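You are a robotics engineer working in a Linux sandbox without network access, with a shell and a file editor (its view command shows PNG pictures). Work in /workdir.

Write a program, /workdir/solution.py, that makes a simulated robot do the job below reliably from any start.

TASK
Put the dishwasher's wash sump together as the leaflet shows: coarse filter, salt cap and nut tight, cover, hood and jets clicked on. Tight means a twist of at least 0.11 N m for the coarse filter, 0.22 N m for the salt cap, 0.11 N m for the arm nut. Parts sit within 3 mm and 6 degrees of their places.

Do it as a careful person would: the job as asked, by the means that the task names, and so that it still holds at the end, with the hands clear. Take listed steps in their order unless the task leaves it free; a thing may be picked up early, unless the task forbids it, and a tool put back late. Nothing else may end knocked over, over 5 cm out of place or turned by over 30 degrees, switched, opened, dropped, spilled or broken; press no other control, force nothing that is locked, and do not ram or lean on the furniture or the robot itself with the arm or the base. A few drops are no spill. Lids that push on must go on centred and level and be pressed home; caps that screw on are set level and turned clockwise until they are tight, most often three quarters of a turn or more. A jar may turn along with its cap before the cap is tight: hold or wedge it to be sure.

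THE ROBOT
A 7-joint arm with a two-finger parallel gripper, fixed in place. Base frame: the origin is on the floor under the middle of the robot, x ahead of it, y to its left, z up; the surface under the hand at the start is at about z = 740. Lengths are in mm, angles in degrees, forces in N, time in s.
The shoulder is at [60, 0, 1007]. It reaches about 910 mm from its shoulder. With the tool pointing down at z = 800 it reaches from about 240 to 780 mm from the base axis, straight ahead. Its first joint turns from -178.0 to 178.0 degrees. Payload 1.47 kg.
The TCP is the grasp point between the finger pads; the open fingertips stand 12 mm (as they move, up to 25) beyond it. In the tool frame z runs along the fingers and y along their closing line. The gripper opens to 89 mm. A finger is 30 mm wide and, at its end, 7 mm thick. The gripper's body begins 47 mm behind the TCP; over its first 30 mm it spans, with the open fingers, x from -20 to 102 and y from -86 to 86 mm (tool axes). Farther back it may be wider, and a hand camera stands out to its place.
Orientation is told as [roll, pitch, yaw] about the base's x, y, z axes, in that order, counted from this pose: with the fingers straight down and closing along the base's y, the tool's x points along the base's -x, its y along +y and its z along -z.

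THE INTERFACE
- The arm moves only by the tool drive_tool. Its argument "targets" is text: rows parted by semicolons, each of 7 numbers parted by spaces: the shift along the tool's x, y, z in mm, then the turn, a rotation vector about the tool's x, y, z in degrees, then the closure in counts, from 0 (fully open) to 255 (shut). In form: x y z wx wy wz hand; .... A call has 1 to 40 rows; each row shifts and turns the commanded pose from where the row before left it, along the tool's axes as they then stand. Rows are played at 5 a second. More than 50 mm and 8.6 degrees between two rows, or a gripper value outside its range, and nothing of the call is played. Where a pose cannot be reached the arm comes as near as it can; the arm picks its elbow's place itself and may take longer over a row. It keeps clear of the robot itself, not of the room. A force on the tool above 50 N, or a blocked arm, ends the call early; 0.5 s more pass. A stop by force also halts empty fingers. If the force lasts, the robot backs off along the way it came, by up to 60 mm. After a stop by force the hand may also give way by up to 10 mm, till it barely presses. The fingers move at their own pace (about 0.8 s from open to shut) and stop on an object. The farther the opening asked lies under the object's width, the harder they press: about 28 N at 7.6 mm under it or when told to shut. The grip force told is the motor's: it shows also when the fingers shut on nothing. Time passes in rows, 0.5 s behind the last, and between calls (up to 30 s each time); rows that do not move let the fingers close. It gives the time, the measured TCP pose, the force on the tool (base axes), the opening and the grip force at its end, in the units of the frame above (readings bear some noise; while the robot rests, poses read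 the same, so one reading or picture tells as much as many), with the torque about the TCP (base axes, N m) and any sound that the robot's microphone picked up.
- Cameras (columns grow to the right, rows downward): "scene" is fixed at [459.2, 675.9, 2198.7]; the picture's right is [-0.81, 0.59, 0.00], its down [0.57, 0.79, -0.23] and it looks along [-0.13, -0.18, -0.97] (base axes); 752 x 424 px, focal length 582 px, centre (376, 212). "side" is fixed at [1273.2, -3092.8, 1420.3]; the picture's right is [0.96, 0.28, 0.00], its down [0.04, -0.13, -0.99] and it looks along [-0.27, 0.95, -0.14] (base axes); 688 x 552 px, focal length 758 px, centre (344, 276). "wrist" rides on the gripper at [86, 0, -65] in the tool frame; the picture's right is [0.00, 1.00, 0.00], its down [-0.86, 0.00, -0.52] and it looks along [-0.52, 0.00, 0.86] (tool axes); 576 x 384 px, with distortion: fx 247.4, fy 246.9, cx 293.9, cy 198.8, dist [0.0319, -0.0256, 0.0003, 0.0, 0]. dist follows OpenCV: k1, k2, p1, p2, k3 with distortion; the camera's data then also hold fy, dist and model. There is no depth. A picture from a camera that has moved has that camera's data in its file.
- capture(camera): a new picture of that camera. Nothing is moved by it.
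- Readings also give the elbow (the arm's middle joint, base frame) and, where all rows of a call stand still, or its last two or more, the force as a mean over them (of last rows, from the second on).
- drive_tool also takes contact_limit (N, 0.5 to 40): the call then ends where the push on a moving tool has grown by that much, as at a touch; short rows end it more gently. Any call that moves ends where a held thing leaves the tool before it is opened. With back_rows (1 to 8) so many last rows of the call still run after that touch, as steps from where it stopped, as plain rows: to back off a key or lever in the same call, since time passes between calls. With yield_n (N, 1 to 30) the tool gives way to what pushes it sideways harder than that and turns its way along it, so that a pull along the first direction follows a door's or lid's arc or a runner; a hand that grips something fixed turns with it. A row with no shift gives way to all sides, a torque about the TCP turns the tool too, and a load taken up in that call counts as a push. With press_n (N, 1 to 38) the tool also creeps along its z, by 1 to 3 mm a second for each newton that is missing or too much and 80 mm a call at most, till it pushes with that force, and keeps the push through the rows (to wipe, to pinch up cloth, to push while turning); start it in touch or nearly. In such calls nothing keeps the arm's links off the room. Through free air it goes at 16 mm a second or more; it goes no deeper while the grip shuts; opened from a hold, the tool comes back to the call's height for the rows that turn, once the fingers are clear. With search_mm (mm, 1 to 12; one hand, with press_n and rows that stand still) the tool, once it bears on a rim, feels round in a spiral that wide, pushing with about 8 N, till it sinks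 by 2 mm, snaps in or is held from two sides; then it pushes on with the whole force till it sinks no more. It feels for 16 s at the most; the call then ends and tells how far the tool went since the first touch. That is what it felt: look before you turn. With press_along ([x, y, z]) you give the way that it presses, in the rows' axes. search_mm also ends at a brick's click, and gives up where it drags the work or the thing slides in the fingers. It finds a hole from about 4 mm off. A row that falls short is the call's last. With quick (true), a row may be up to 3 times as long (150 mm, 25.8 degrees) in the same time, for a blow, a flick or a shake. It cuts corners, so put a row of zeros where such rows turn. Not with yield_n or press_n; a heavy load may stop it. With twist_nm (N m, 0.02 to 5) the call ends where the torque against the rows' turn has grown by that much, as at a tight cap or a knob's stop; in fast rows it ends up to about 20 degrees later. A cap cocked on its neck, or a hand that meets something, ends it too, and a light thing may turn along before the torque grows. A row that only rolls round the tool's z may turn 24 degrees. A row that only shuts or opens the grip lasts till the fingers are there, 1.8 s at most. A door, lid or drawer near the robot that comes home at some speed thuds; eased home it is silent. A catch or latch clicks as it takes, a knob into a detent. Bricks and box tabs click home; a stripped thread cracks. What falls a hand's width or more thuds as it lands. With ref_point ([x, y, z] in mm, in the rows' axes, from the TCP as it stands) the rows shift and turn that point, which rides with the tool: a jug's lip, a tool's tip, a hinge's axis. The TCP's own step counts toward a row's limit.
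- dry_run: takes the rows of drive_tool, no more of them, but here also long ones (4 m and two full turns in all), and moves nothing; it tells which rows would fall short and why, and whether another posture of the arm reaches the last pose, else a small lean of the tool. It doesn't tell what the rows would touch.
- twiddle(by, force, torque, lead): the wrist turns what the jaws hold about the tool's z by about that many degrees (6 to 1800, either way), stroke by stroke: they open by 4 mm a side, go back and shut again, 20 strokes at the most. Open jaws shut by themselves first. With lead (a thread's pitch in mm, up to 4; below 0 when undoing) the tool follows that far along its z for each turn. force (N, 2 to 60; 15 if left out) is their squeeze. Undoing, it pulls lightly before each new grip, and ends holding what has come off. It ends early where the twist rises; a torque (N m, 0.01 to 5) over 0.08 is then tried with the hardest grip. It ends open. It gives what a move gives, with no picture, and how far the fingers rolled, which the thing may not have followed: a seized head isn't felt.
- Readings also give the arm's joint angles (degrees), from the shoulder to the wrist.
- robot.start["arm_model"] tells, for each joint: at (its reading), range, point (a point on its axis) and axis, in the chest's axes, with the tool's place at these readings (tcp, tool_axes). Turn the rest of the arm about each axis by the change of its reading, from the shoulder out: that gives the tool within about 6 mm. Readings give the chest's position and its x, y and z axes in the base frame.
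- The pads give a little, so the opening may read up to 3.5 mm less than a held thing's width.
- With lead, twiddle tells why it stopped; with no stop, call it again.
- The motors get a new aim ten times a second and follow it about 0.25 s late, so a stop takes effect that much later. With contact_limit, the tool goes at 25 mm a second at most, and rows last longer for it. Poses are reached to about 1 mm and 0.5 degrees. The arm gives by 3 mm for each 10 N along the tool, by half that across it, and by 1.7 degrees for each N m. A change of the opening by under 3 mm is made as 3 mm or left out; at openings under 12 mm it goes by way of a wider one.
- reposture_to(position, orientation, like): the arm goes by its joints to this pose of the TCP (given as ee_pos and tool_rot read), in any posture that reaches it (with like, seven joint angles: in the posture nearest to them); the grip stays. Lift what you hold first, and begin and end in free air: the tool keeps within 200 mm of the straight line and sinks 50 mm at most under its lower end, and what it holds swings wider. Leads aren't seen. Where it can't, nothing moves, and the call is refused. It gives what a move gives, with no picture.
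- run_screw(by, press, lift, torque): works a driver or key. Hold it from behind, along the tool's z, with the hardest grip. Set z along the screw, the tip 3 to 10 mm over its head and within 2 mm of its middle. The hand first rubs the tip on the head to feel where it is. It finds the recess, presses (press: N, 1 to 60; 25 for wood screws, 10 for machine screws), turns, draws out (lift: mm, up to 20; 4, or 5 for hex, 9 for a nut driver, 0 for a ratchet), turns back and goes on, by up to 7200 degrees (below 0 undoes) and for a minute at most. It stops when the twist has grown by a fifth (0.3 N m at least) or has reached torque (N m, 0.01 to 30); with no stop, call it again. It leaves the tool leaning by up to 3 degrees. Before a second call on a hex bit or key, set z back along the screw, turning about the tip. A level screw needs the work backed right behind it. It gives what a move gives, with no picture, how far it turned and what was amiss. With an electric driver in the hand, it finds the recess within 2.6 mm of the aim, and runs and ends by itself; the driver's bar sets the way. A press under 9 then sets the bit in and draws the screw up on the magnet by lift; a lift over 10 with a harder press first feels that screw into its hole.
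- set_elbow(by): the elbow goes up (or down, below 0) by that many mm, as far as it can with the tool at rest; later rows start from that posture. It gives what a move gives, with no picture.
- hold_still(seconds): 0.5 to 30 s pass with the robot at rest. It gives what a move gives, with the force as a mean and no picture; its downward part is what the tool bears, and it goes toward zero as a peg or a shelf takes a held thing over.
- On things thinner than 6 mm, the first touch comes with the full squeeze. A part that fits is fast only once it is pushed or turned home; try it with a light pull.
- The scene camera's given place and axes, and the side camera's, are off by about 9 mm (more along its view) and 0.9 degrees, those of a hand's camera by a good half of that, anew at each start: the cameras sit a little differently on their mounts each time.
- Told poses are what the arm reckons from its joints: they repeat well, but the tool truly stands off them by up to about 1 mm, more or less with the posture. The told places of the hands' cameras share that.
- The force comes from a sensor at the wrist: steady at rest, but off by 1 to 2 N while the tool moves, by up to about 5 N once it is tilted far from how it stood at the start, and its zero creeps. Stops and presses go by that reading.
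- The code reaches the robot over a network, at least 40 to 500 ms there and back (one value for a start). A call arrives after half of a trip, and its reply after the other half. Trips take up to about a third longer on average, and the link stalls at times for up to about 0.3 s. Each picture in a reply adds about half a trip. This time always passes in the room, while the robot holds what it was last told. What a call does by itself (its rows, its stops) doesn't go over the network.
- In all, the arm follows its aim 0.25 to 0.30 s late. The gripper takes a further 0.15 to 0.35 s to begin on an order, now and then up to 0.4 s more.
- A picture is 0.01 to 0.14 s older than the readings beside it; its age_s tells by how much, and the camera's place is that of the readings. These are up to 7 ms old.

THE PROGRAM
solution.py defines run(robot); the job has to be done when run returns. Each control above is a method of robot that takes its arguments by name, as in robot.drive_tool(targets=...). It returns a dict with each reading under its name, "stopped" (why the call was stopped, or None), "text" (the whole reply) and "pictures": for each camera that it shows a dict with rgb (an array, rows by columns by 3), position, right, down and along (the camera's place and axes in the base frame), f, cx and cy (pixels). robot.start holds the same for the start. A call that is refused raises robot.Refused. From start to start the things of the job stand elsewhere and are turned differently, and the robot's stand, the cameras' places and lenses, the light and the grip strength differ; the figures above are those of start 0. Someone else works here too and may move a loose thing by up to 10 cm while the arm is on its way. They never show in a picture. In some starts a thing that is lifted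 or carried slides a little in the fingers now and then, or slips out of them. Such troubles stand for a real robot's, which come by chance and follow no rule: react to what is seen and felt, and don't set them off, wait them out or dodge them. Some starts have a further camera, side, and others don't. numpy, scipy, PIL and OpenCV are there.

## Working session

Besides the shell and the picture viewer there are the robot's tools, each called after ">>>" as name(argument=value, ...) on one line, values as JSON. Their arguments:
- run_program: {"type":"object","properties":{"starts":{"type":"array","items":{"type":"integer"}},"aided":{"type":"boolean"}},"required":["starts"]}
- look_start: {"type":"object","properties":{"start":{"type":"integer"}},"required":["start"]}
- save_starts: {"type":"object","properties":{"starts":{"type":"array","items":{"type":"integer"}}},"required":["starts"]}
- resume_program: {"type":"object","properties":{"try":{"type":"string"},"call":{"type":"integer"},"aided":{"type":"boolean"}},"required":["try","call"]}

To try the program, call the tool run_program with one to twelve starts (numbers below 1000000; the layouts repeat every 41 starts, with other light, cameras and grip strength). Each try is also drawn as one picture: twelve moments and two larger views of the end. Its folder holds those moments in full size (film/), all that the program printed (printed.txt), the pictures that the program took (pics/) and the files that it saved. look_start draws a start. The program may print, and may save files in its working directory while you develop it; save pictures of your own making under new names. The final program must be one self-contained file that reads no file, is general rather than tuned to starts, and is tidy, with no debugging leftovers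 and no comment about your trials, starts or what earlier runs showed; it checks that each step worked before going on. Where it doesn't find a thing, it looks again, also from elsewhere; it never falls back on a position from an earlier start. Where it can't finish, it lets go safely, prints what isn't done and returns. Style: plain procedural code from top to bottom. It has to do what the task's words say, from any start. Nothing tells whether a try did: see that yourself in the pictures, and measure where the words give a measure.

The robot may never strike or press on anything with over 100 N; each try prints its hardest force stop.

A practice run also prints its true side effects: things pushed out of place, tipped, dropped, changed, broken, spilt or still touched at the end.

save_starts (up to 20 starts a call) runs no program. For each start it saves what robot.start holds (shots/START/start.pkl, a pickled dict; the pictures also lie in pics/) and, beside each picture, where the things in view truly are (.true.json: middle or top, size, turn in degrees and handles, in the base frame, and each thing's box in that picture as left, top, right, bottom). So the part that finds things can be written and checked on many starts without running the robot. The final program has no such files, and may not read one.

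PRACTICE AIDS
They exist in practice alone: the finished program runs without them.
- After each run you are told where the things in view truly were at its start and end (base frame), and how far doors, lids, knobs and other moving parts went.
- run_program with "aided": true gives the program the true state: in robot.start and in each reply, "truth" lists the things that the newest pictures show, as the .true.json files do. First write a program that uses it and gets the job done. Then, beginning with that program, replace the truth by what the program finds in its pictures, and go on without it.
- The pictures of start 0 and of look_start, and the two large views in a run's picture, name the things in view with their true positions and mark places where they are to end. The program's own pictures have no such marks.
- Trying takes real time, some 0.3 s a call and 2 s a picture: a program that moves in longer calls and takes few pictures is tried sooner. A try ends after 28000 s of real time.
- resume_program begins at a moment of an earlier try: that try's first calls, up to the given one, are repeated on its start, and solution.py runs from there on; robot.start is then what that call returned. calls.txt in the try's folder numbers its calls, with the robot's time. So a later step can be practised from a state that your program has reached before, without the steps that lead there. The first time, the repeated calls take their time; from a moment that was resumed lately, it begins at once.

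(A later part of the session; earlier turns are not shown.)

```bash
cd /workdir; cat mk.sh; wc -l src/*.py; cat src/a_head.py src/b_motion.py
```

```text
cd /workdir && cat src/[a-y]_*.py src/dev.py src/z_run.py $1 > solution.py && python -m pyflakes solution.py 2>/dev/null | grep -v "redefinition\|unused"; python -c "import solution"
   90 src/a_head.py
  179 src/b_motion.py
   86 src/c_camera.py
  140 src/d_sump.py
   32 src/dev.py
  157 src/e_shapes.py
  189 src/f_search.py
  194 src/g_plan.py
  198 src/g_zhunt.py
  310 src/h_handle.py
  315 src/i_steps.py
   53 src/z_run.py
 1943 total
"""Assembles the dishwasher's wash sump in the order of its leaflet.

Lengths are in mm, angles in degrees, forces in N.  A tool pose is a position, a heading (the
compass direction of the hand camera's side) and a lean (of the fingers toward that side).
The sump's frame has u toward the leaflet, v along the sump to the left and z up from the table.
A thing's pose is its foot (the middle of its underside) and its axes.
"""
from functools import lru_cache
from types import SimpleNamespace

import cv2
import numpy as np
from scipy.optimize import least_squares
from scipy.spatial import cKDTree
from scipy.spatial.transform import Rotation

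UP = np.array([0.0, 0.0, 1.0])
SHOULDER = np.array([60.0, 0.0, 1007.0])
TABLE_Z = 740.0
FULL_OPENING = 88.7
MAX_SWING = 158.0       # heading against the arm's own bearing that the last joint allows

# Bosses of the sump: u, v, height of the rim, inner radius of the rim.
BOSSES = {
    "bowl": (0.0, 54.9, 43.3, 45.8),
    "pump": (-44.1, -26.3, 33.3, 18.3),
    "valve": (-48.2, -83.4, 31.3, 9.5),
    "salt": (37.8, -75.4, 43.3, 16.8),
    "tower": (33.8, -16.8, 84.1, 13.1),
}

# Half of each part's section, as (radius, height) corners.
PROFILES = {
    "fine filter": ((20.6, 0), (23.8, 0), (23.8, 45.6), (20.8, 45.6)),
    "filter plate": ((24.7, 0), (27, 0), (27, 4.4), (49.3, 4.4), (49.6, 7.3), (27.5, 7), (27.3, 18.9), (24.7, 18.6)),
    "coarse filter": ((16.5, 0), (19, 0), (19.8, 36), (26.8, 36), (26.5, 47.6), (17, 47.6)),
    "check valve": ((0, 0), (8.7, 0), (9, 15.8), (6, 21), (5.6, 31.9), (0, 31.9)),
    "impeller": ((2, 0), (17.1, 0), (17.1, 1.6), (7, 2), (7, 34), (0, 34)),
    "pump seal": ((22.7, 0), (26.6, 0), (26.6, 3.6), (22.6, 3.6)),
    "valve hood": ((13.3, 0), (16.3, 0), (16.4, 26.1), (14.3, 29), (0, 29), (0, 26), (13.3, 26)),
    "pump cover": ((22, 0), (25.9, 0), (26.1, 22.1), (23.4, 26), (0, 26), (0, 23), (22, 23)),
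    "salt seal": ((21.9, 0), (25.6, 0), (25.6, 3.6), (21.8, 3.6)),
    "salt cap": ((22, 0), (25.9, 0), (25.9, 18.2), (24.5, 20), (0, 20), (0, 17), (22, 17)),
    "bearing ring": ((7.6, 0), (14.7, 0), (14.8, 3.6), (7.3, 3.6)),
    "spray arm": ((7.2, 0), (21.7, 0), (21.7, 18), (7.2, 18)),
    "arm nut": ((4, 0), (13.9, 0), (14.1, 15.5), (12.1, 18), (0, 18), (0, 14), (4, 14)),
    "spray jet": ((4.7, 0), (7.7, 0), (8, 12), (4.4, 16), (1.6, 16), (1.8, 10), (4.7, 10)),
}
# Colours against the table's: log brightness, red over blue, green over both.
COLOURS = {
    "fine filter": (0.2, -0.16, 0), "filter plate": (0.3, -0.26, 0), "coarse filter": (-0.32, -0.4, -0.03),
    "check valve": (-0.5, -0.33, -0.02), "impeller": (0.22, -0.19, 0.01), "pump seal": (-0.04, 0.65, -0.32),
    "valve hood": (-0.06, 0.95, 0.06), "pump cover": (0.48, -0.18, 0.01), "salt seal": (0.02, -0.47, 0.47),
    "salt cap": (-0.05, -1.07, -0.07), "bearing ring": (0.55, -0.16, 0.02), "spray arm": (0.55, -0.26, 0.02),
    "arm nut": (-0.46, -0.22, -0.02), "spray jet": (0.24, 0.66, 0.33),
}
RINGS = ("pump seal", "salt seal", "bearing ring")
REVERSIBLE = RINGS + ("fine filter",)    # the same either way up
REST_HEIGHT = 9.0       # the rings come on a pair of rails
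PEGS = (-128.0, 72.0, 128.0)            # along the spray arm, for the jets
NOZZLES = (-100.0, -72.0, -42.0, 42.0, 100.0)

# How a part is gripped: the width between the fingers, the height of their tips over its foot,
# and the height of the point that they hold when it has tipped over.
GRIPS = {
    "fine filter": (47.3, 30, 23), "filter plate": (55, 10, 14), "coarse filter": (53.5, 38.5, 42),
    "check valve": (11.6, 22, 27), "impeller": (13.6, 24, 28), "pump seal": (4, -2, 2), "valve hood": (32.3, 10, 14),
    "pump cover": (51.8, 8, 12), "salt seal": (4, -2, 2), "salt cap": (52, 5, 10), "bearing ring": (29, -2, 2),
    "spray arm": (43.2, 4, 10), "arm nut": (27.6, 6, 9), "spray jet": (15.9, 4, 7),
}
LEAN_RANGE = (-35.0, 62.0)      # beyond it the camera or the wrist would meet the table
SEALS = ("pump seal", "salt seal")
SEAL_LEAN = 35.0        # a soft seal is pinched by its wall, with a corner of the fingers
CARRY_HEIGHT = 58.0     # clears every loose part, wherever it has been put
TRIES = 10              # for each step

W = SimpleNamespace()   # what is known about the robot and the work


class Mishap(Exception):
    """Something went wrong that a fresh look and another try may put right."""


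class NotFound(Mishap):
    """A part did not turn up in any look."""


class NoWay(Mishap):
    """A move was not begun, for want of room."""


# ---------------------------------------------------------------- moving the arm

def wrap(angle):
    return (angle + 180.0) % 360.0 - 180.0


def unit(vectors):
    return vectors / (np.linalg.norm(vectors, axis=-1, keepdims=True) + 1e-9)


def direction(angle):
    return np.array([np.cos(np.radians(angle)), np.sin(np.radians(angle)), 0.0])


def bearing(point):
    return np.degrees(np.arctan2(point[1] - SHOULDER[1], point[0] - SHOULDER[0]))


def reach(point):
    return np.hypot(point[0] - SHOULDER[0], point[1] - SHOULDER[1])


def tool_axes(heading, lean=0.0):
    """The tool's x, y and z as columns."""
    c, s = np.cos(np.radians(lean)), np.sin(np.radians(lean))
    x, z = c * direction(heading) + s * UP, s * direction(heading) - c * UP
    return np.column_stack([x, np.cross(z, x), z])


def heading_and_lean(axes):
    heading = np.degrees(np.arctan2(axes[0, 1], -axes[1, 1]))
    return heading, np.degrees(np.arctan2(axes[2, 0], -axes[2, 2]))


def measured_pose():
    turn = Rotation.from_euler("xyz", W.reading["tool_rot"], degrees=True).as_matrix()
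    return np.array(W.reading["ee_pos"], float), turn @ np.diag([-1.0, 1.0, -1.0])


def tip_length(opening):
    """How far the fingertips stand beyond the TCP."""
    return np.interp(opening, [0, 16, 26, 37, 47, 58, 68, 78, 89],
                     [24.4, 25.3, 25.2, 24.6, 23.4, 21.6, 19.4, 16.6, 12.5])


def counts(opening):
    return int(np.clip(round(255 * (1 - opening / FULL_OPENING)), 0, 255))


def joint_angles(position, axes):
    """The arm's posture for a pose, with the elbow up, and the distance from shoulder to wrist."""
    x, y, z = axes.T
    flange = position - 247 * z - SHOULDER
    forearm = unit(flange)
    for _ in range(5):
        offset = unit(forearm - (forearm @ z) * z)
        wrist = flange - 76 * offset
        span, outward = np.linalg.norm(wrist), unit(wrist * [1, 1, 0])
        rise = np.arcsin(wrist[2] / span)
        slope = rise - np.arccos(np.clip((span ** 2 + 34716) / (702.4 * span), -1, 1)) - 0.2225
        forearm = np.cos(slope) * outward + np.sin(slope) * UP
    upper = 1.3935 - rise - np.arccos(np.clip((span ** 2 - 34716) / (595.4 * span), -1, 1))
    left = np.cross(UP, outward)
    return np.degrees([np.arctan2(outward[1], outward[0]), upper, 0, np.pi / 2 - slope - upper,
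                       np.arctan2(z @ left, z @ np.cross(left, forearm)), np.arccos(forearm @ z),
                       -np.arctan2(offset @ y, offset @ x)]), span


def in_reach(position, axes, spare=8.0):
    """Whether the arm gets to this pose with its wrist well bent and its joints within range."""
    angles, span = joint_angles(position, axes)
    return (138 + spare < span < 649 - spare and abs(angles[4]) < 108 - spare
            and angles[5] > 8 + spare and abs(angles[6]) < 168 - spare)


def reposture(position, axes, share=1.0):
    """Go to a pose by the joints, that share of the way to the posture with the elbow up."""
    angles = Rotation.from_matrix(axes @ np.diag([-1.0, 1.0, -1.0])).as_euler("xyz", degrees=True)
    like = share * joint_angles(position, axes)[0] + (1 - share) * np.array(W.reading["joint angles"])
    W.reading = W.robot.reposture_to(position=position.tolist(), orientation=angles.tolist(), like=like.tolist())
    W.position, W.axes = position, axes
    check_hold()


def raise_elbow():
    """The elbow drifts sideways as the tool moves about: bring it back up, in stages that keep the tool still."""
    before = np.inf
    while 12 < abs(W.reading["joint angles"][2]) < before - 5:
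        before = abs(W.reading["joint angles"][2])
        try:
            reposture(W.position, W.axes, min(1.0, 18 / before))
        except W.robot.Refused:
            note("REFUSED")
            return
    if abs(W.reading["joint angles"][2]) > 35: note("ELBOW", W.reading["joint angles"])


def check_hold():
    if W.held and W.reading["width"] < 0.55 * W.grip_width:
        kind, W.held = W.held.kind, None
        W.tumbled.add(kind)
        raise Mishap("the %s slipped out of the fingers" % kind)


def drive(poses, **options):
    """Play a list of (position, axes) as rows; returns why it stopped early, or None."""
    for first in range(0, len(poses), 40):
        rows = []
        for position, axes in poses[first:first + 40]:
            shift = W.axes.T @ (position - W.position)
            turn = Rotation.from_matrix(W.axes.T @ axes).as_rotvec(degrees=True)
            rows.append(" ".join("%.3f" % x for x in [*shift, *turn]) + " %d" % W.closure)
            W.position, W.axes = position, axes
        W.reading = W.robot.drive_tool(targets="; ".join(rows), **options)
        W.heard += str(W.reading.get("heard") or "")
        if W.reading.get("heard"): note("heard", W.reading["heard"])
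        stopped = W.reading["stopped"]
        if stopped:
            if "as was asked" not in stopped: note("STOP", stopped[:70], W.reading["width"], W.reading["ee_pos"], W.reading["wrist_force"])
            W.position, W.axes = measured_pose()
        check_hold()
        if stopped:
            return stopped
    return None


def path_from(start, heading0, lean0, position, heading, lean, step):
    """Poses along a straight line that bends round the robot, with the wrist within its range."""
    heading0 = bearing(start) + wrap(heading0 - bearing(start))
    heading = bearing(position) + wrap(heading - bearing(position))
    swing0, swing = heading0 - bearing(start), heading - bearing(position)
    nearest = min(reach(start), reach(position), 300.0)
    t = np.linspace(0, 1, 201)
    points = start + t[:, None] * (position - start)
    flat = points[:, :2] - SHOULDER[:2]
    points[:, :2] = SHOULDER[:2] + flat * np.maximum(1, nearest / np.hypot(*flat.T))[:, None]
    headings = heading0 + t * (heading - heading0)
    limit = max(abs(swing0), abs(swing), MAX_SWING)
    headings = np.clip(headings, bearing(points.T) - limit, bearing(points.T) + limit)
    leans = lean0 + t * (lean - lean0)
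    cost = np.maximum(np.linalg.norm(np.diff(points, axis=0), axis=1) / step,
                      np.hypot(np.diff(headings), np.diff(leans)) / 7.5)
    cost = np.r_[0, np.cumsum(cost + 1e-9)]
    marks = np.linspace(0, cost[-1], int(np.ceil(cost[-1])) + 1)[1:]
    table = np.column_stack([np.interp(marks, cost, x) for x in (*points.T, headings, leans)])
    return [(row[:3], tool_axes(row[3], row[4])) for row in table]


def move(position, heading=None, lean=None, step=40.0, **options):
    """Move along a line and come to rest; returns why it stopped early, or None."""
    now = heading_and_lean(W.axes)
    poses = path_from(W.position, *now, np.array(position, float), now[0] if heading is None else heading,
                      now[1] if lean is None else lean, step)
    return drive(poses + poses[-1:], **options)


def correct_pose(tolerance):
    """In free air, take out what is left between the pose asked for and the pose reached."""
    goal = W.position, *heading_and_lean(W.axes)
    for _ in range(2):
        position, axes = measured_pose()
        miss, askew = position - goal[0], np.degrees(Rotation.from_matrix(axes.T @ W.axes).magnitude())
        if np.hypot(*miss[:2]) < tolerance and abs(miss[2]) < 0.7 and askew < 0.6:
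            return
        W.position, W.axes = W.position + 0.7 * miss, W.axes if askew < 0.6 else axes
        move(*goal)
    if np.linalg.norm(measured_pose()[0] - goal[0]) > 3:
        raise Mishap("the arm does not reach its pose")


def set_opening(opening):
    W.closure = counts(opening)
    drive([(W.position, W.axes)])
    return W.reading["width"]


def force():
    return np.array(W.reading["wrist_force"], float)
```

```bash
cd /workdir; cat src/c_camera.py src/d_sump.py
```

```text
# ---------------------------------------------------------------- the hand camera

def make_view(picture):
    """A picture with the pose that it was taken from, its colour gradients and its edges."""
    position, axes = measured_pose()
    u, _, vt = np.linalg.svd(np.array([picture["right"], picture["down"], picture["along"]], float))
    view = SimpleNamespace(
        told_axes=u @ vt, told_place=np.array(picture["position"], float), tcp=position, tool=axes,
        focal=np.array([picture["f"], picture["fy"]]), centre=np.array([picture["cx"], picture["cy"]]),
        dist=np.array(picture["dist"], float), opening=W.reading["width"], rgb=picture["rgb"])
    view.tone = cv2.GaussianBlur(np.sqrt(view.rgb.astype(np.float32) + 5), (0, 0), 0.7)
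    view.gx, view.gy = cv2.Scharr(view.tone, -1, 1, 0) / 32, cv2.Scharr(view.tone, -1, 0, 1) / 32
    mask_fingers(view)
    return view


def look():
    return make_view(W.robot.capture(camera="wrist")["pictures"]["wrist"])


def camera(view, mount=None):
    """The camera's true axes (rows) and place; mount is its error: three turns, three shifts."""
    mount = W.mount if mount is None else mount
    turn = cv2.Rodrigues(np.radians(mount[:3]))[0]
    return turn @ view.told_axes, view.told_place + view.told_axes.T @ mount[3:]


def project(view, points, mount=None):
    axes, place = camera(view, mount)
    local = (points - place) @ axes.T
    flat = local[..., :2] / np.maximum(local[..., 2:], 1.0)
    r2 = np.minimum((flat ** 2).sum(-1, keepdims=True), 2.5)
    k1, k2, p1 = view.dist[:3]
    bent = flat * (1 + k1 * r2 + k2 * r2 ** 2 + 2 * p1 * flat[..., 1:]) + p1 * r2 * np.array([0, 1])
    return bent * view.focal + view.centre


def sample(image, pixels):
    flat = pixels.reshape(-1, pixels.shape[-2], 2).astype(np.float32)
    values = cv2.remap(image, flat[..., 0], flat[..., 1], cv2.INTER_LINEAR, borderMode=cv2.BORDER_REPLICATE)
    return values.reshape(pixels.shape[:-1] + image.shape[2:])


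def mask_fingers(view):
    """Mark where the picture shows the room, and there the edges as (cos, sin) of twice their angle."""
    view.clear = np.zeros(view.rgb.shape[:2], np.float32)
    view.clear[3:-3, 3:-3] = 1
    half, tip = view.opening / 2, tip_length(view.opening)
    for side in (-1, 1):
        for x, y0, y1, z0, z1 in ((15.5, -0.8, 8.5, tip + 0.8, tip - 45), (16, 0, 14, tip - 12, tip - 45),
                                  (19, 0, 24, tip - 30, tip - 60), (21, 6, 38, tip - 45, tip - 80)):
            corners = np.array([[a, side * (half + b), c] for a in (-x, x) for b in (y0, y1) for c in (z0, z1)])
            pixels = project(view, view.tcp + corners @ view.tool.T)
            cv2.fillConvexPoly(view.clear, cv2.convexHull(np.round(pixels).astype(np.int32)), 0)
    xx, yy, xy = (view.gx ** 2).sum(2), (view.gy ** 2).sum(2), (view.gx * view.gy).sum(2)
    scale = view.clear / (xx + yy + 4 * np.median(xx + yy))
    view.edges = np.dstack([(yy - xx) * scale, -2 * xy * scale, view.clear])


def pose_to_see(target, distance, heading, lean):
    """Where the TCP has to be for the camera to look at the target from that distance."""
    local = np.array([86.0, 0.0, -65.0]) + distance * np.array([-0.518, 0.0, 0.856])
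    return np.asarray(target, float) - tool_axes(heading, lean) @ local


def find_edges(view, points, tangents, outward, sign, span):
    """The strongest edge across each projected model point, within span pixels.

    sign is +1 where the picture gets brighter outward, -1 where it gets darker, 0 for any change.
    Returns the edge pixels, their normals and their strengths (0 where there is none)."""
    pixels = project(view, points)
    along = project(view, points + 0.1 * tangents) - pixels
    normals = along[:, ::-1] * [1, -1] / (np.linalg.norm(along, axis=1, keepdims=True) + 1e-9)
    normals *= np.where(((project(view, points + 0.1 * outward) - pixels) * normals).sum(1) < 0, -1, 1)[:, None]
    steps = np.arange(-span, span + 0.01, 0.25)
    line = pixels[:, None] + steps[:, None] * normals[:, None]
    slope = sample(view.gx, line) * normals[:, None, :1] + sample(view.gy, line) * normals[:, None, 1:]
    sign = np.broadcast_to(sign, len(points))[:, None]
    slope = np.where(sign == 0, np.sqrt((slope ** 2).mean(-1)), sign * slope.mean(-1))
    best, peak = slope.argmax(1), slope.max(1)
    weights = np.maximum(0, slope - 0.7 * peak[:, None]) * (abs(steps - steps[best][:, None]) < 1.6)
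    offset = (weights * steps).sum(1) / (weights.sum(1) + 1e-9)
    valid = (best > 0) & (best < len(steps) - 1) & (peak > 0.1) & (sample(view.clear, line).min(1) > 0.5)
    return pixels + offset[:, None] * normals, normals, peak * valid


# ---------------------------------------------------------------- the sump

def on_sump(u, v, z=0.0, sump=None):
    """A point of the sump's frame in the base frame; sump is x, y, table height and turn."""
    sump = W.sump if sump is None else sump
    u, v, z = (np.asarray(a, float)[..., None] for a in (u, v, z))
    return sump[:3] + u * direction(sump[3]) + v * direction(sump[3] + 90) + z * UP


def in_sump(point):
    offset = np.asarray(point, float) - W.sump[:3]
    return np.stack([offset @ direction(W.sump[3]), offset @ direction(W.sump[3] + 90), offset[..., 2]], -1)


def circle_response(view, grid, radius, cell):
    """How well a circle that is darker inside fits at each point of a level grid."""
    pixels = project(view, grid)
    grey = cv2.GaussianBlur(sample(view.tone.mean(2), pixels), (0, 0), 0.6)
    gx, gy = cv2.Scharr(grey, -1, 1, 0) / 32, cv2.Scharr(grey, -1, 0, 1) / 32
    weight = (sample(view.clear, pixels) > 0.5) / (np.hypot(gx, gy) + 0.25)
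    size = int(radius / cell) + 3
    y, x = np.mgrid[-size:size + 1, -size:size + 1]
    distance = np.hypot(x, y) + 1e-6
    ring = np.exp(-0.5 * ((distance - radius / cell) / 0.6) ** 2)
    ring /= ring.sum()
    return (cv2.filter2D(gx * weight, -1, ring * x / distance) + cv2.filter2D(gy * weight, -1, ring * y / distance))


def detect_sump(view):
    """The best place for the pattern of the sump's four rims in one picture, and its score."""
    cell = 2.0
    corner = np.array([-100.0, -500.0])
    grid = np.stack(np.meshgrid(corner[0] + cell * np.arange(500), corner[1] + cell * np.arange(700), [0.0]), -1)[:, :, 0]
    rims = [BOSSES[name] for name in ("bowl", "pump", "valve", "salt")]
    maps = [circle_response(view, grid + (TABLE_Z + z) * UP, r, cell).astype(np.float32) for _, _, z, r in rims]
    maps = [cv2.dilate(m, np.ones((2, 2), np.uint8)) for m in maps]
    best = (-1.0, None)
    for turn in np.arange(-180.0, 180.0, 2.0):
        total = 0
        for (u, v, _, _), response in zip(rims, maps):
            dx, dy, _ = (u * direction(turn) + v * direction(turn + 90)) / cell
            total = total + cv2.warpAffine(response, np.array([[1, 0, -dx], [0, 1, -dy]]), response.shape[::-1])
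        row, column = np.unravel_index(total.argmax(), total.shape)
        if total[row, column] / 4 > best[0]:
            best = (total[row, column] / 4, np.array([*grid[row, column, :2], TABLE_Z, turn]))
    return best


def rim_points(names, sump):
    """Points round the named rims, with their tangents, outward directions and edge signs."""
    angles = np.arange(0, 360, 7.5)
    outward = np.tile(np.column_stack([np.cos(np.radians(angles)), np.sin(np.radians(angles)), 0 * angles]), (len(names), 1))
    u, v, z, radius = np.repeat([BOSSES[name] for name in names], len(angles), axis=0).T
    signs = np.repeat([name != "tower" for name in names], len(angles)).astype(int)
    return on_sump(u, v, z, sump) + radius[:, None] * outward, np.cross(UP, outward), outward, signs


def calibrate(views, spans):
    """Fit the camera's mount and the sump's pose to the rims; returns the share of edges that agree."""
    names = list(BOSSES)
    for span in spans:
        points, tangents, outward, signs = rim_points(names, W.sump)
        edges = [find_edges(view, points, tangents, outward, signs, span) for view in views]

        def errors(x):
            model = rim_points(names, x[6:])[0]
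            parts = [((project(view, model, x[:6]) - pixels) * normals).sum(1)[strength > 0]
                     for view, (pixels, normals, strength) in zip(views, edges)]
            return np.concatenate(parts + [x[:3] / 1.5, x[3:6] / 15, np.full(3000, x[8] - TABLE_Z)])

        fit = least_squares(errors, np.r_[W.mount, W.sump], loss="cauchy", f_scale=max(0.4, span / 6), max_nfev=15)
        W.mount, W.sump = fit.x[:6], fit.x[6:]
    return (abs(fit.fun[:-3006]) < 0.6).sum() / (len(views) * len(points))


def align_views(views):
    """A first mount and sump pose that explain where each picture puts the sump; False if they disagree."""
    rims = np.array(list(BOSSES.values())).T[:3]
    seen = [(view, project(view, on_sump(*rims, sump))) for view, (score, sump) in zip(views, map(detect_sump, views))
            if score > 0.3 and np.linalg.norm(sump[:2] - W.sump[:2]) < 40 and abs(wrap(sump[3] - W.sump[3])) < 12]
    if len(seen) < 4:
        return False

    def errors(x):
        parts = [(project(view, on_sump(*rims, x[6:]), x[:6]) - pixels).ravel() for view, pixels in seen]
        return np.concatenate(parts + [x[:3] / 0.3, x[3:6] / 2, [(x[8] - TABLE_Z) * 3]])

    fit = least_squares(errors, np.r_[W.mount, W.sump], loss="soft_l1")
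    W.mount, W.sump = fit.x[:6], fit.x[6:]
    return True


def find_sump():
    """Look over the table until the sump shows, then walk round it; returns the views of that walk."""
    first = bearing(W.position)
    reposture(SHOULDER + 400 * direction(first) + 70 * UP, tool_axes(first, 31))
    best = (-1.0, None)
    for distance, angle in ((450, 25), (450, -10), (450, 55), (350, 10), (550, 40), (400, -45), (400, 85), (500, 0)):
        move(SHOULDER + distance * direction(angle) + 50 * UP, angle, 31)
        raise_elbow()
        best = max(best, detect_sump(look()), key=lambda found: found[0])
        note("sump score", best)
        if best[0] > 0.45 or (angle >= 40 and best[0] > 0.35):
            W.sump, best, views = best[1], (-1.0, None), []
            for swing, lean, distance in ((0, 0, 260), (-70, 25, 220), (-140, 0, 250), (-40, -10, 260),
                                          (70, 25, 220), (130, 0, 250)):
                heading = bearing(W.sump) + swing
                move(pose_to_see(on_sump(0, -10, 45), distance, heading, lean), heading, lean)
                raise_elbow()
                views.append(look())
            if align_views(views) and calibrate(views, (4, 3, 2, 1.5)) > 0.4:
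                return views
            W.mount = np.zeros(6)
    raise Mishap("the sump was not found")


def measure_sump(views):
    """Look at the sump from close by, to learn its pose and how the camera truly sits on the hand."""
    for u, v, z, heading in ((-15, 70, 90, 130), (10, 85, 90, 70), (50, -17, 150, 0), (-55, -40, 85, 0),
                             (45, -105, 90, -60), (-50, -70, 85, -125)):
        travel(on_sump(u, v, z), W.sump[3] + heading, 0)
        views.append(look())
    for view in views:
        mask_fingers(view)
    agreement = calibrate(views, (3, 2, 1.5, 1.5))
    note("sump", W.sump.round(2), "mount", W.mount.round(2), "agreement", agreement)
    if agreement < 0.3:
        raise Mishap("the sump's rims could not be measured")


def find_rim(boss, view):
    """The middle of a boss's rim, where this picture shows it."""
    points, tangents, outward, signs = rim_points([boss], W.sump)
    shift = np.zeros(3)
    for span in (3, 2, 1.5):
        found, normals, strength = find_edges(view, points + shift, tangents, outward, signs, span)
        shift[:2] = least_squares(lambda x: np.r_[((project(view, points + [*x, 0]) - found) * normals).sum(1)[strength > 0], x / 2],
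                                  shift[:2], loss="cauchy", f_scale=0.5).x
    return on_sump(*BOSSES[boss][:3]) + shift
```

```bash
cd /workdir; cat src/e_shapes.py src/f_search.py
```

```text
# ---------------------------------------------------------------- matching shapes to pictures

def turned(angle, axis=UP):
    return cv2.Rodrigues(np.radians(angle) * np.asarray(axis, float))[0]


def make_thing(kind, foot, axes=np.eye(3)):
    return SimpleNamespace(kind=kind, foot=np.array(foot, float), axes=axes)


def size_of(kind):
    """A part's largest radius and its height."""
    return np.max(PROFILES[kind], axis=0)


def middle(thing):
    return thing.foot + size_of(thing.kind)[1] / 2 * thing.axes[:, 2]


def tilt_of(thing):
    return np.degrees(np.arccos(np.clip(thing.axes[2, 2], -1, 1)))


def azimuth(vector):
    return np.degrees(np.arctan2(vector[1], vector[0]))


def swung(thing, turn):
    """The thing as it would be after that turn about its middle."""
    return make_thing(thing.kind, middle(thing) + turn @ (thing.foot - middle(thing)), turn @ thing.axes)


def flipped(thing):
    return swung(thing, turned(180, thing.axes[:, 0]))


def circle(radius, height, count, x=0.0):
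    """Points on a level circle, and their tangents."""
    angles = np.linspace(0, 2 * np.pi, count, endpoint=False)
    outward = np.column_stack([np.cos(angles), np.sin(angles), 0 * angles])
    return radius * outward + [x, 0, height], np.cross(UP, outward)


@lru_cache(maxsize=None)
def section(kind):
    """The inside of a part's half section, as a picture with 4 pixels to the mm."""
    inside = np.zeros((260, 260), np.uint8)
    cv2.fillPoly(inside, [np.round((np.array(PROFILES[kind]) + [0, 2]) * 64).astype(np.int32)], 1, shift=4)
    inside[:, :2] = inside[:, 2:3]
    return cv2.erode(inside, np.ones((3, 3), np.uint8))


def shows(kind, points, sight):
    """Which points of a part its own body does not hide from an eye in that direction."""
    ray = points[:, None] + sight * np.arange(0.7, 2 * max(size_of(kind)), 1.0)[:, None]
    rows, columns = (ray[..., 2] + 2) * 4 + 0.5, np.hypot(ray[..., 0], ray[..., 1]) * 4 + 0.5
    return ~section(kind)[np.clip(rows.astype(int), 0, 259), np.clip(columns.astype(int), 0, 259)].any(1)


@lru_cache(maxsize=None)
def round_outline(kind, slope, distance):
    """What an eye toward +x sees of a round part: edge points, their tangents and surface points."""
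    radius, height = size_of(kind)
    sight = np.array([np.cos(np.radians(slope)), 0, np.sin(np.radians(slope))])
    eye = height / 2 * UP + distance * sight
    corners, edges, skin = np.array(PROFILES[kind], float), [], []
    for (r, z), (dr, dz) in zip(corners, np.roll(corners, -1, axis=0) - corners):
        if r > 0:
            edges.append(circle(r, z, int(np.clip(2 * r, 12, 48))))
        cosine = (dz * r + dr * (eye[2] - z)) / (dz * eye[0] + 1e-9)
        if dz > 3 and r > 0 and abs(cosine) < 1:
            for side in (-1, 1):
                outward = np.array([cosine, side * np.sqrt(1 - cosine ** 2), 0])
                steps = np.linspace(0, 1, int(dz / 3) + 2)[1:-1, None]
                edges.append(((r + steps * dr) * outward + (z + steps * dz) * UP,
                              np.tile((dr * outward + dz * UP) / np.hypot(dr, dz), (len(steps), 1))))
        if r + dr / 2 > 2 and dz >= -0.5:
            skin.append(circle(r + dr / 2, z + dz / 2, 16)[0])
    points, tangents = (np.concatenate(column) for column in zip(*edges))
    skin = np.concatenate(skin)
    seen = shows(kind, points, unit(eye - points)[:, None])
    return points[seen], tangents[seen], skin[shows(kind, skin, unit(eye - skin)[:, None])]


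@lru_cache(maxsize=None)
def blade_outline():
    """Edge points and tangents of the spray arm's blades, nozzles and pegs."""
    x = np.r_[-136:-25:4.0, 28:137:4.0]
    edges = [(np.column_stack([x, side * (20.3 - 0.0636 * abs(x)), 0 * x + 16]),
              np.column_stack([1 + 0 * x, -side * 0.0636 * np.sign(x), 0 * x])) for side in (-1, 1)]
    edges += [circle(1.8, 16, 8, x) for x in NOZZLES] + [circle(4.3, 24, 14, x) for x in PEGS]
    return tuple(np.concatenate(column) for column in zip(*edges))


def outline(thing, view):
    """The thing's edge points, their tangents and its surface points that face the view."""
    eye = (camera(view)[1] - middle(thing)) @ thing.axes
    slope = np.degrees(np.arctan2(eye[2], np.hypot(*eye[:2])))
    shape = round_outline(thing.kind, min(2 * round(slope / 2), 89), 1.2 ** round(np.log(np.linalg.norm(eye)) / np.log(1.2)))
    facing = thing.axes @ turned(np.degrees(np.arctan2(eye[1], eye[0])))
    points, tangents, skin = (part @ facing.T for part in shape)
    if thing.kind == "spray arm":
        on_top = points @ thing.axes[:, 2] > 9
        points, tangents = (np.concatenate([hub[on_top], blade @ thing.axes.T])
                            for hub, blade in zip((points, tangents), blade_outline()))
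    if hasattr(thing, "shown"):
        keep = thing.shown(points @ thing.axes)
        points, tangents = points[keep], tangents[keep]
    return thing.foot + points, tangents, thing.foot + skin


def shifted_pixels(view, points, shifts):
    pixels = project(view, points)
    slopes = np.stack([project(view, points + step) - pixels for step in np.eye(3)])
    return pixels + (shifts @ slopes.reshape(3, -1)).reshape(len(shifts), -1, 2)


def edge_score(thing, views, shifts=np.zeros((1, 3))):
    """How well the pictures' edges follow the thing's outline (1 at best), for each shift of it."""
    total = seen = count = 0
    for view in views:
        points, tangents, _ = outline(thing, view)
        along = project(view, points + 0.1 * tangents) - project(view, points)
        angle = 2 * np.arctan2(along[:, 1], along[:, 0])
        values = sample(view.edges, shifted_pixels(view, points, shifts))
        total = total + values[..., 0] @ np.cos(angle) + values[..., 1] @ np.sin(angle)
        seen, count = seen + values[..., 2].sum(1), max(count, len(points))
    return total / np.maximum(seen + 0.1 * count, 0.5 * count)


def level_shifts(span, step):
    u, v = np.meshgrid(*2 * [np.arange(-span, span + 0.01, step)])
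    return on_sump(u.ravel(), v.ravel()) - W.sump[:3]


def refine(thing, views, shifts, turns=(), spans=(2.5, 1.5, 1.5)):
    """Fit the thing's pose to the pictures' edges, along and about the given directions only."""
    twists = np.array([[*shift, 0, 0, 0] for shift in shifts] + [[0, 0, 0, *np.radians(turn)] for turn in turns])
    for span in spans:
        centre, rows, errors = middle(thing), [], []
        for view in views:
            points, tangents, _ = outline(thing, view)
            found, normals, strength = find_edges(view, points, tangents, UP, 0, span)
            pixels, good = project(view, points), strength > 0.15
            moved = points + twists[:, None, :3] + np.cross(twists[:, None, 3:], points - centre)
            rows.append(((project(view, moved) - pixels) * normals).sum(2).T[good])
            errors.append(((found - pixels) * normals).sum(1)[good])
        rows, errors, step = np.concatenate(rows), np.concatenate(errors), np.zeros(len(twists))
        for _ in range(6):
            weighted = rows.T / (1 + ((errors - rows @ step) / (0.3 * span)) ** 2)
            step = np.linalg.solve(weighted @ rows + 0.3 * np.eye(len(twists)), weighted @ errors)
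        shift, turn = np.split(step @ twists, 2)
        turn = cv2.Rodrigues(turn)[0]
        thing.foot, thing.axes = centre + shift + turn @ (thing.foot - centre), turn @ thing.axes
    thing.score = edge_score(thing, views)[0]
    return thing

# ---------------------------------------------------------------- finding the parts

def add_tints(view, table=None):
    """Give the view its colours against those of the table, which are taken from the view if not given."""
    logs = np.log(cv2.GaussianBlur(view.rgb.astype(np.float32), (0, 0), 0.8) + 8)
    tints = logs @ np.array([[1 / 3, 1, -0.5], [1 / 3, 0, 1], [1 / 3, -1, -0.5]], np.float32)
    if table is None:
        pixels = project(view, on_sump(*np.mgrid[-200:160:8, -370:340:8]).reshape(-1, 3))
        table = np.median(sample(tints, pixels)[sample(view.clear, pixels) > 0.5], axis=0)
    view.table = table
    view.tints = np.dstack([(tints - table) * view.clear[..., None], view.clear])
    return view


def likeness(kind, tints, slack=1.0):
    """How well these colours suit a kind of part, from 0 to 1."""
    colour = np.array(COLOURS[kind])
    spread = slack * (np.array([0.25, 0.12, 0.05]) + 0.2 * np.linalg.norm(colour[1:]) * np.array([0.3, 1, 0.6]))
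    return np.exp(-0.5 * (((tints - colour) / spread) ** 2).sum(-1))


def colour_score(thing, views, shifts=np.zeros((1, 3))):
    """How well the pictures' colour suits the thing (1 at best), for each shift of it."""
    total = sum(sample(view.tints, shifted_pixels(view, outline(thing, view)[2], shifts)).sum(1) for view in views)
    return likeness(thing.kind, total[:, :3] / (total[:, 3:] + 1e-3)) * (total[:, 3] > 3)


def best_match(choices, views, shifts):
    """The likeliest of these poses of a thing, each tried at all the shifts."""
    scores = np.array([edge_score(choice, views, shifts) * colour_score(choice, views, shifts) ** 0.2 for choice in choices])
    index, shift = np.unravel_index(scores.argmax(), scores.shape)
    best = make_thing(choices[index].kind, choices[index].foot + shifts[shift], choices[index].axes)
    best.score = scores.max()
    return best


def grid_of(*lines):
    """All sums of one vector from each line; a line is a direction, how far it goes either way, and its step."""
    shifts = np.zeros((1, 3))
    for way, span, step in lines:
        shifts = (shifts[:, None] + np.arange(-span, span + 0.01, step)[:, None] * way).reshape(-1, 3)
    return shifts


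def views_of(point, views, margin=15):
    size = np.array(views[0].rgb.shape[1::-1])
    return [view for view in views if (abs(project(view, point) - size / 2) < size / 2 + margin).all()]


def peg_evidence(arm, views):
    """Above zero where the middle peg is on the arm's +x blade; on the other, three nozzles look alike."""
    patch, total = grid_of((arm.axes[:, 0], 5, 0.5), (arm.axes[:, 1], 5, 0.5)) + 16 * arm.axes[:, 2], 0.0
    for view in views:
        for side in (-1, 1):
            pixels = project(view, arm.foot + patch + side * np.array([42, PEGS[1], 100])[:, None, None] * arm.axes[:, 0])
            if sample(view.clear, pixels).min() > 0.9:
                inner, spot, outer = (values - np.median(values) for values in sample(view.tone, pixels).mean(2))
                nozzle = (inner + outer) / 2
                if inner @ outer > 0.5 * np.linalg.norm(inner) * np.linalg.norm(outer):
                    oddness = ((spot - nozzle) ** 2).sum() / (nozzle ** 2).sum()
                    total += side * np.clip(np.log(oddness / 0.3), -1.5, 1.5)
    return total


def turn_arm(arm, views, angles):
    """Turn the spray arm about its hub to where its blades and pegs are seen."""
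    choices = [make_thing(arm.kind, arm.foot, turned(angle) @ arm.axes) for angle in angles]
    arm.axes = max(choices, key=lambda choice: edge_score(choice, views)[0]).axes
    refine(arm, views, np.eye(3)[:2], [UP])
    if peg_evidence(arm, views) < 0:
        arm.axes = arm.axes @ turned(180)
    return refine(arm, views, np.eye(3)[:2], [UP])


def candidates(kind, heights, places, views, count):
    """The likeliest spots for a part that stands upright within 20 mm of the places, at one of these heights."""
    shifts, found = level_shifts(20, 2), []
    for place in places:
        near = views_of(place, views)
        for height in heights if near else []:
            thing = make_thing(kind, place + height * UP)
            thing.shown = lambda points: np.hypot(*points.T[:2]) < 60
            colour = colour_score(thing, near, shifts)
            if colour.max() > 0.2:
                likely = shifts[colour > 0.2]
                scores = edge_score(thing, near, likely) * colour[colour > 0.2] ** 0.2
                found.append((scores.max(), make_thing(kind, thing.foot + likely[scores.argmax()])))
    best = [thing for _, thing in sorted(found, key=lambda entry: -entry[0])[:count]]
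    for thing in best:
        near = views_of(thing.foot, views, 60)
        if kind == "spray arm":
            turn_arm(thing, near, np.arange(0, 180, 1.5))
        else:
            refine(thing, near, np.eye(3)[:2])
        thing.score *= colour_score(thing, near)[0] ** 0.2
    return sorted(best, key=lambda thing: -thing.score)


def footprint(thing):
    """Upright columns that cover the thing, as rows of x, y, radius and the height of the top."""
    radius, height = size_of(thing.kind)
    if thing.kind == "spray arm":
        along = np.linspace(-136, 136, 19)
        centres = middle(thing) + along[:, None] * thing.axes[:, 0]
        return np.column_stack([centres[:, :2], 21.7 - 0.07 * abs(along), centres[:, 2] + 15])
    upright, flat = abs(thing.axes[2, 2]), np.hypot(*thing.axes[:2, 2])
    centre = middle(thing)
    return np.array([[*centre[:2], np.hypot(radius, flat * height / 2), centre[2] + upright * height / 2 + flat * radius]])


def overlap(one, other):
    a, b = footprint(one), footprint(other)
    return (np.linalg.norm(a[:, None, :2] - b[:, :2], axis=2) < a[:, None, 2] + b[:, 2] - 5).any()


def find_leaflet(views):
    """The middle of the leaflet's lower edge in the sump's frame, and its turn."""
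    along = np.r_[np.linspace(-205, 205, 42), np.repeat([-210, 210], 14)]
    up = np.r_[np.zeros(42), np.tile(np.linspace(5, 135, 14), 2)]
    inward = np.array([[0, 1]] * 42 + [[1, 0]] * 14 + [[-1, 0]] * 14)
    u, v = np.mgrid[130:250:2.5, -70:120:3.0].reshape(2, -1)
    best = (-1.0, None)
    for turn in np.arange(-14.0, 14.1, 1.0):
        sheet = np.array([direction(W.sump[3] + turn + 90), 0.454 * direction(W.sump[3] + turn) + 0.891 * UP])
        contrast = 0
        for view in views:
            outside, inside = (sample(view.tints, shifted_pixels(
                view, on_sump(190, 0) + (np.column_stack([along, up]) + side * inward) @ sheet,
                on_sump(u - 190, v) - W.sump[:3])) for side in (-2.5, 2.5))
            seen = (outside[..., 3] > 0.99) & (inside[..., 3] > 0.99)
            contrast = contrast + (seen * np.clip((inside - outside) @ [0.3, -1, 2, 0], -0.2, 0.2)).sum(1)
        index = contrast.argmax()
        best = max(best, (contrast[index], (u[index], v[index], turn)))
    return best[1]


def find_parts(views, wanted):
    """Share out the likeliest spots on the table among the wanted kinds of part."""
    u, v = np.mgrid[-200:281:40, -360:341:40].reshape(2, -1)
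    off_sump = (abs(u) > 55) | (abs(v) > 90)
    spots = []
    for kind in set(wanted):
        heights = (REST_HEIGHT, 0) if kind in RINGS else (0,)
        spots += candidates(kind, heights, on_sump(u[off_sump], v[off_sump]), views, 4 + 2 * wanted.count(kind))
    found = []
    for spot in sorted(spots, key=lambda thing: -thing.score):
        u, v, _ = in_sump(spot.foot)
        if (spot.score > 0.22 and (abs(u) > 75 or abs(v) > 110)
                and sum(thing.kind == spot.kind for thing in found) < wanted.count(spot.kind)
                and not any(overlap(spot, thing) for thing in found + W.loose)):
            found.append(spot)
    return found


def look_down(u, v, distance=300):
    """A view of the table from straight above that point."""
    heading = W.sump[3]
    poses = [(pose_to_see(on_sump(u, v), distance, heading, lean), heading, lean) for lean in (31, 24, 16, 8, 0)]
    travel(*next((pose for pose in poses if in_reach(pose[0], tool_axes(*pose[1:]), 14)), poses[-1]), FULL_OPENING)
    return add_tints(look())


def survey(shift=0):
    """Pictures from above of the whole work area."""
    return [look_down(u + shift, v + shift)
            for u, v in ((-110, -250), (90, -250), (90, 0), (90, 250), (-110, 250), (-110, 0), (-10, -40))]


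def find_rest():
    """The rails that the rings lie on, as points."""
    rings = {thing.kind: thing.foot for thing in W.loose if thing.kind in RINGS and in_sump(thing.foot)[2] > 5}
    if len(rings) < 2:
        return np.zeros((0, 3))
    order = [kind for kind in RINGS if kind in rings]
    along = unit(rings[order[0]] - rings[order[-1]])
    centre = rings[order[0]] - {"pump seal": 79, "salt seal": -5}[order[0]] * along
    return np.array([centre + a * along + b * np.cross(UP, along) for a in np.arange(-108, 109, 4) for b in (-11, 0, 11)])


def take_stock():
    """Find the leaflet and the loose parts, as they stand at the start."""
    W.first_views = survey()
    W.leaflet = find_leaflet(W.first_views)
    W.table = np.median([view.table for view in W.first_views], axis=0)
    W.loose = find_parts(W.first_views, list(PROFILES) + 2 * ["spray jet"])
    W.first_stock = [make_thing(thing.kind, thing.foot, thing.axes) for thing in W.loose]
    W.rest = find_rest()
    note("leaflet", W.leaflet, [(t.kind, in_sump(t.foot).round().tolist(), round(t.score, 2)) for t in W.loose if t.score < 0.5], len(W.loose))
```

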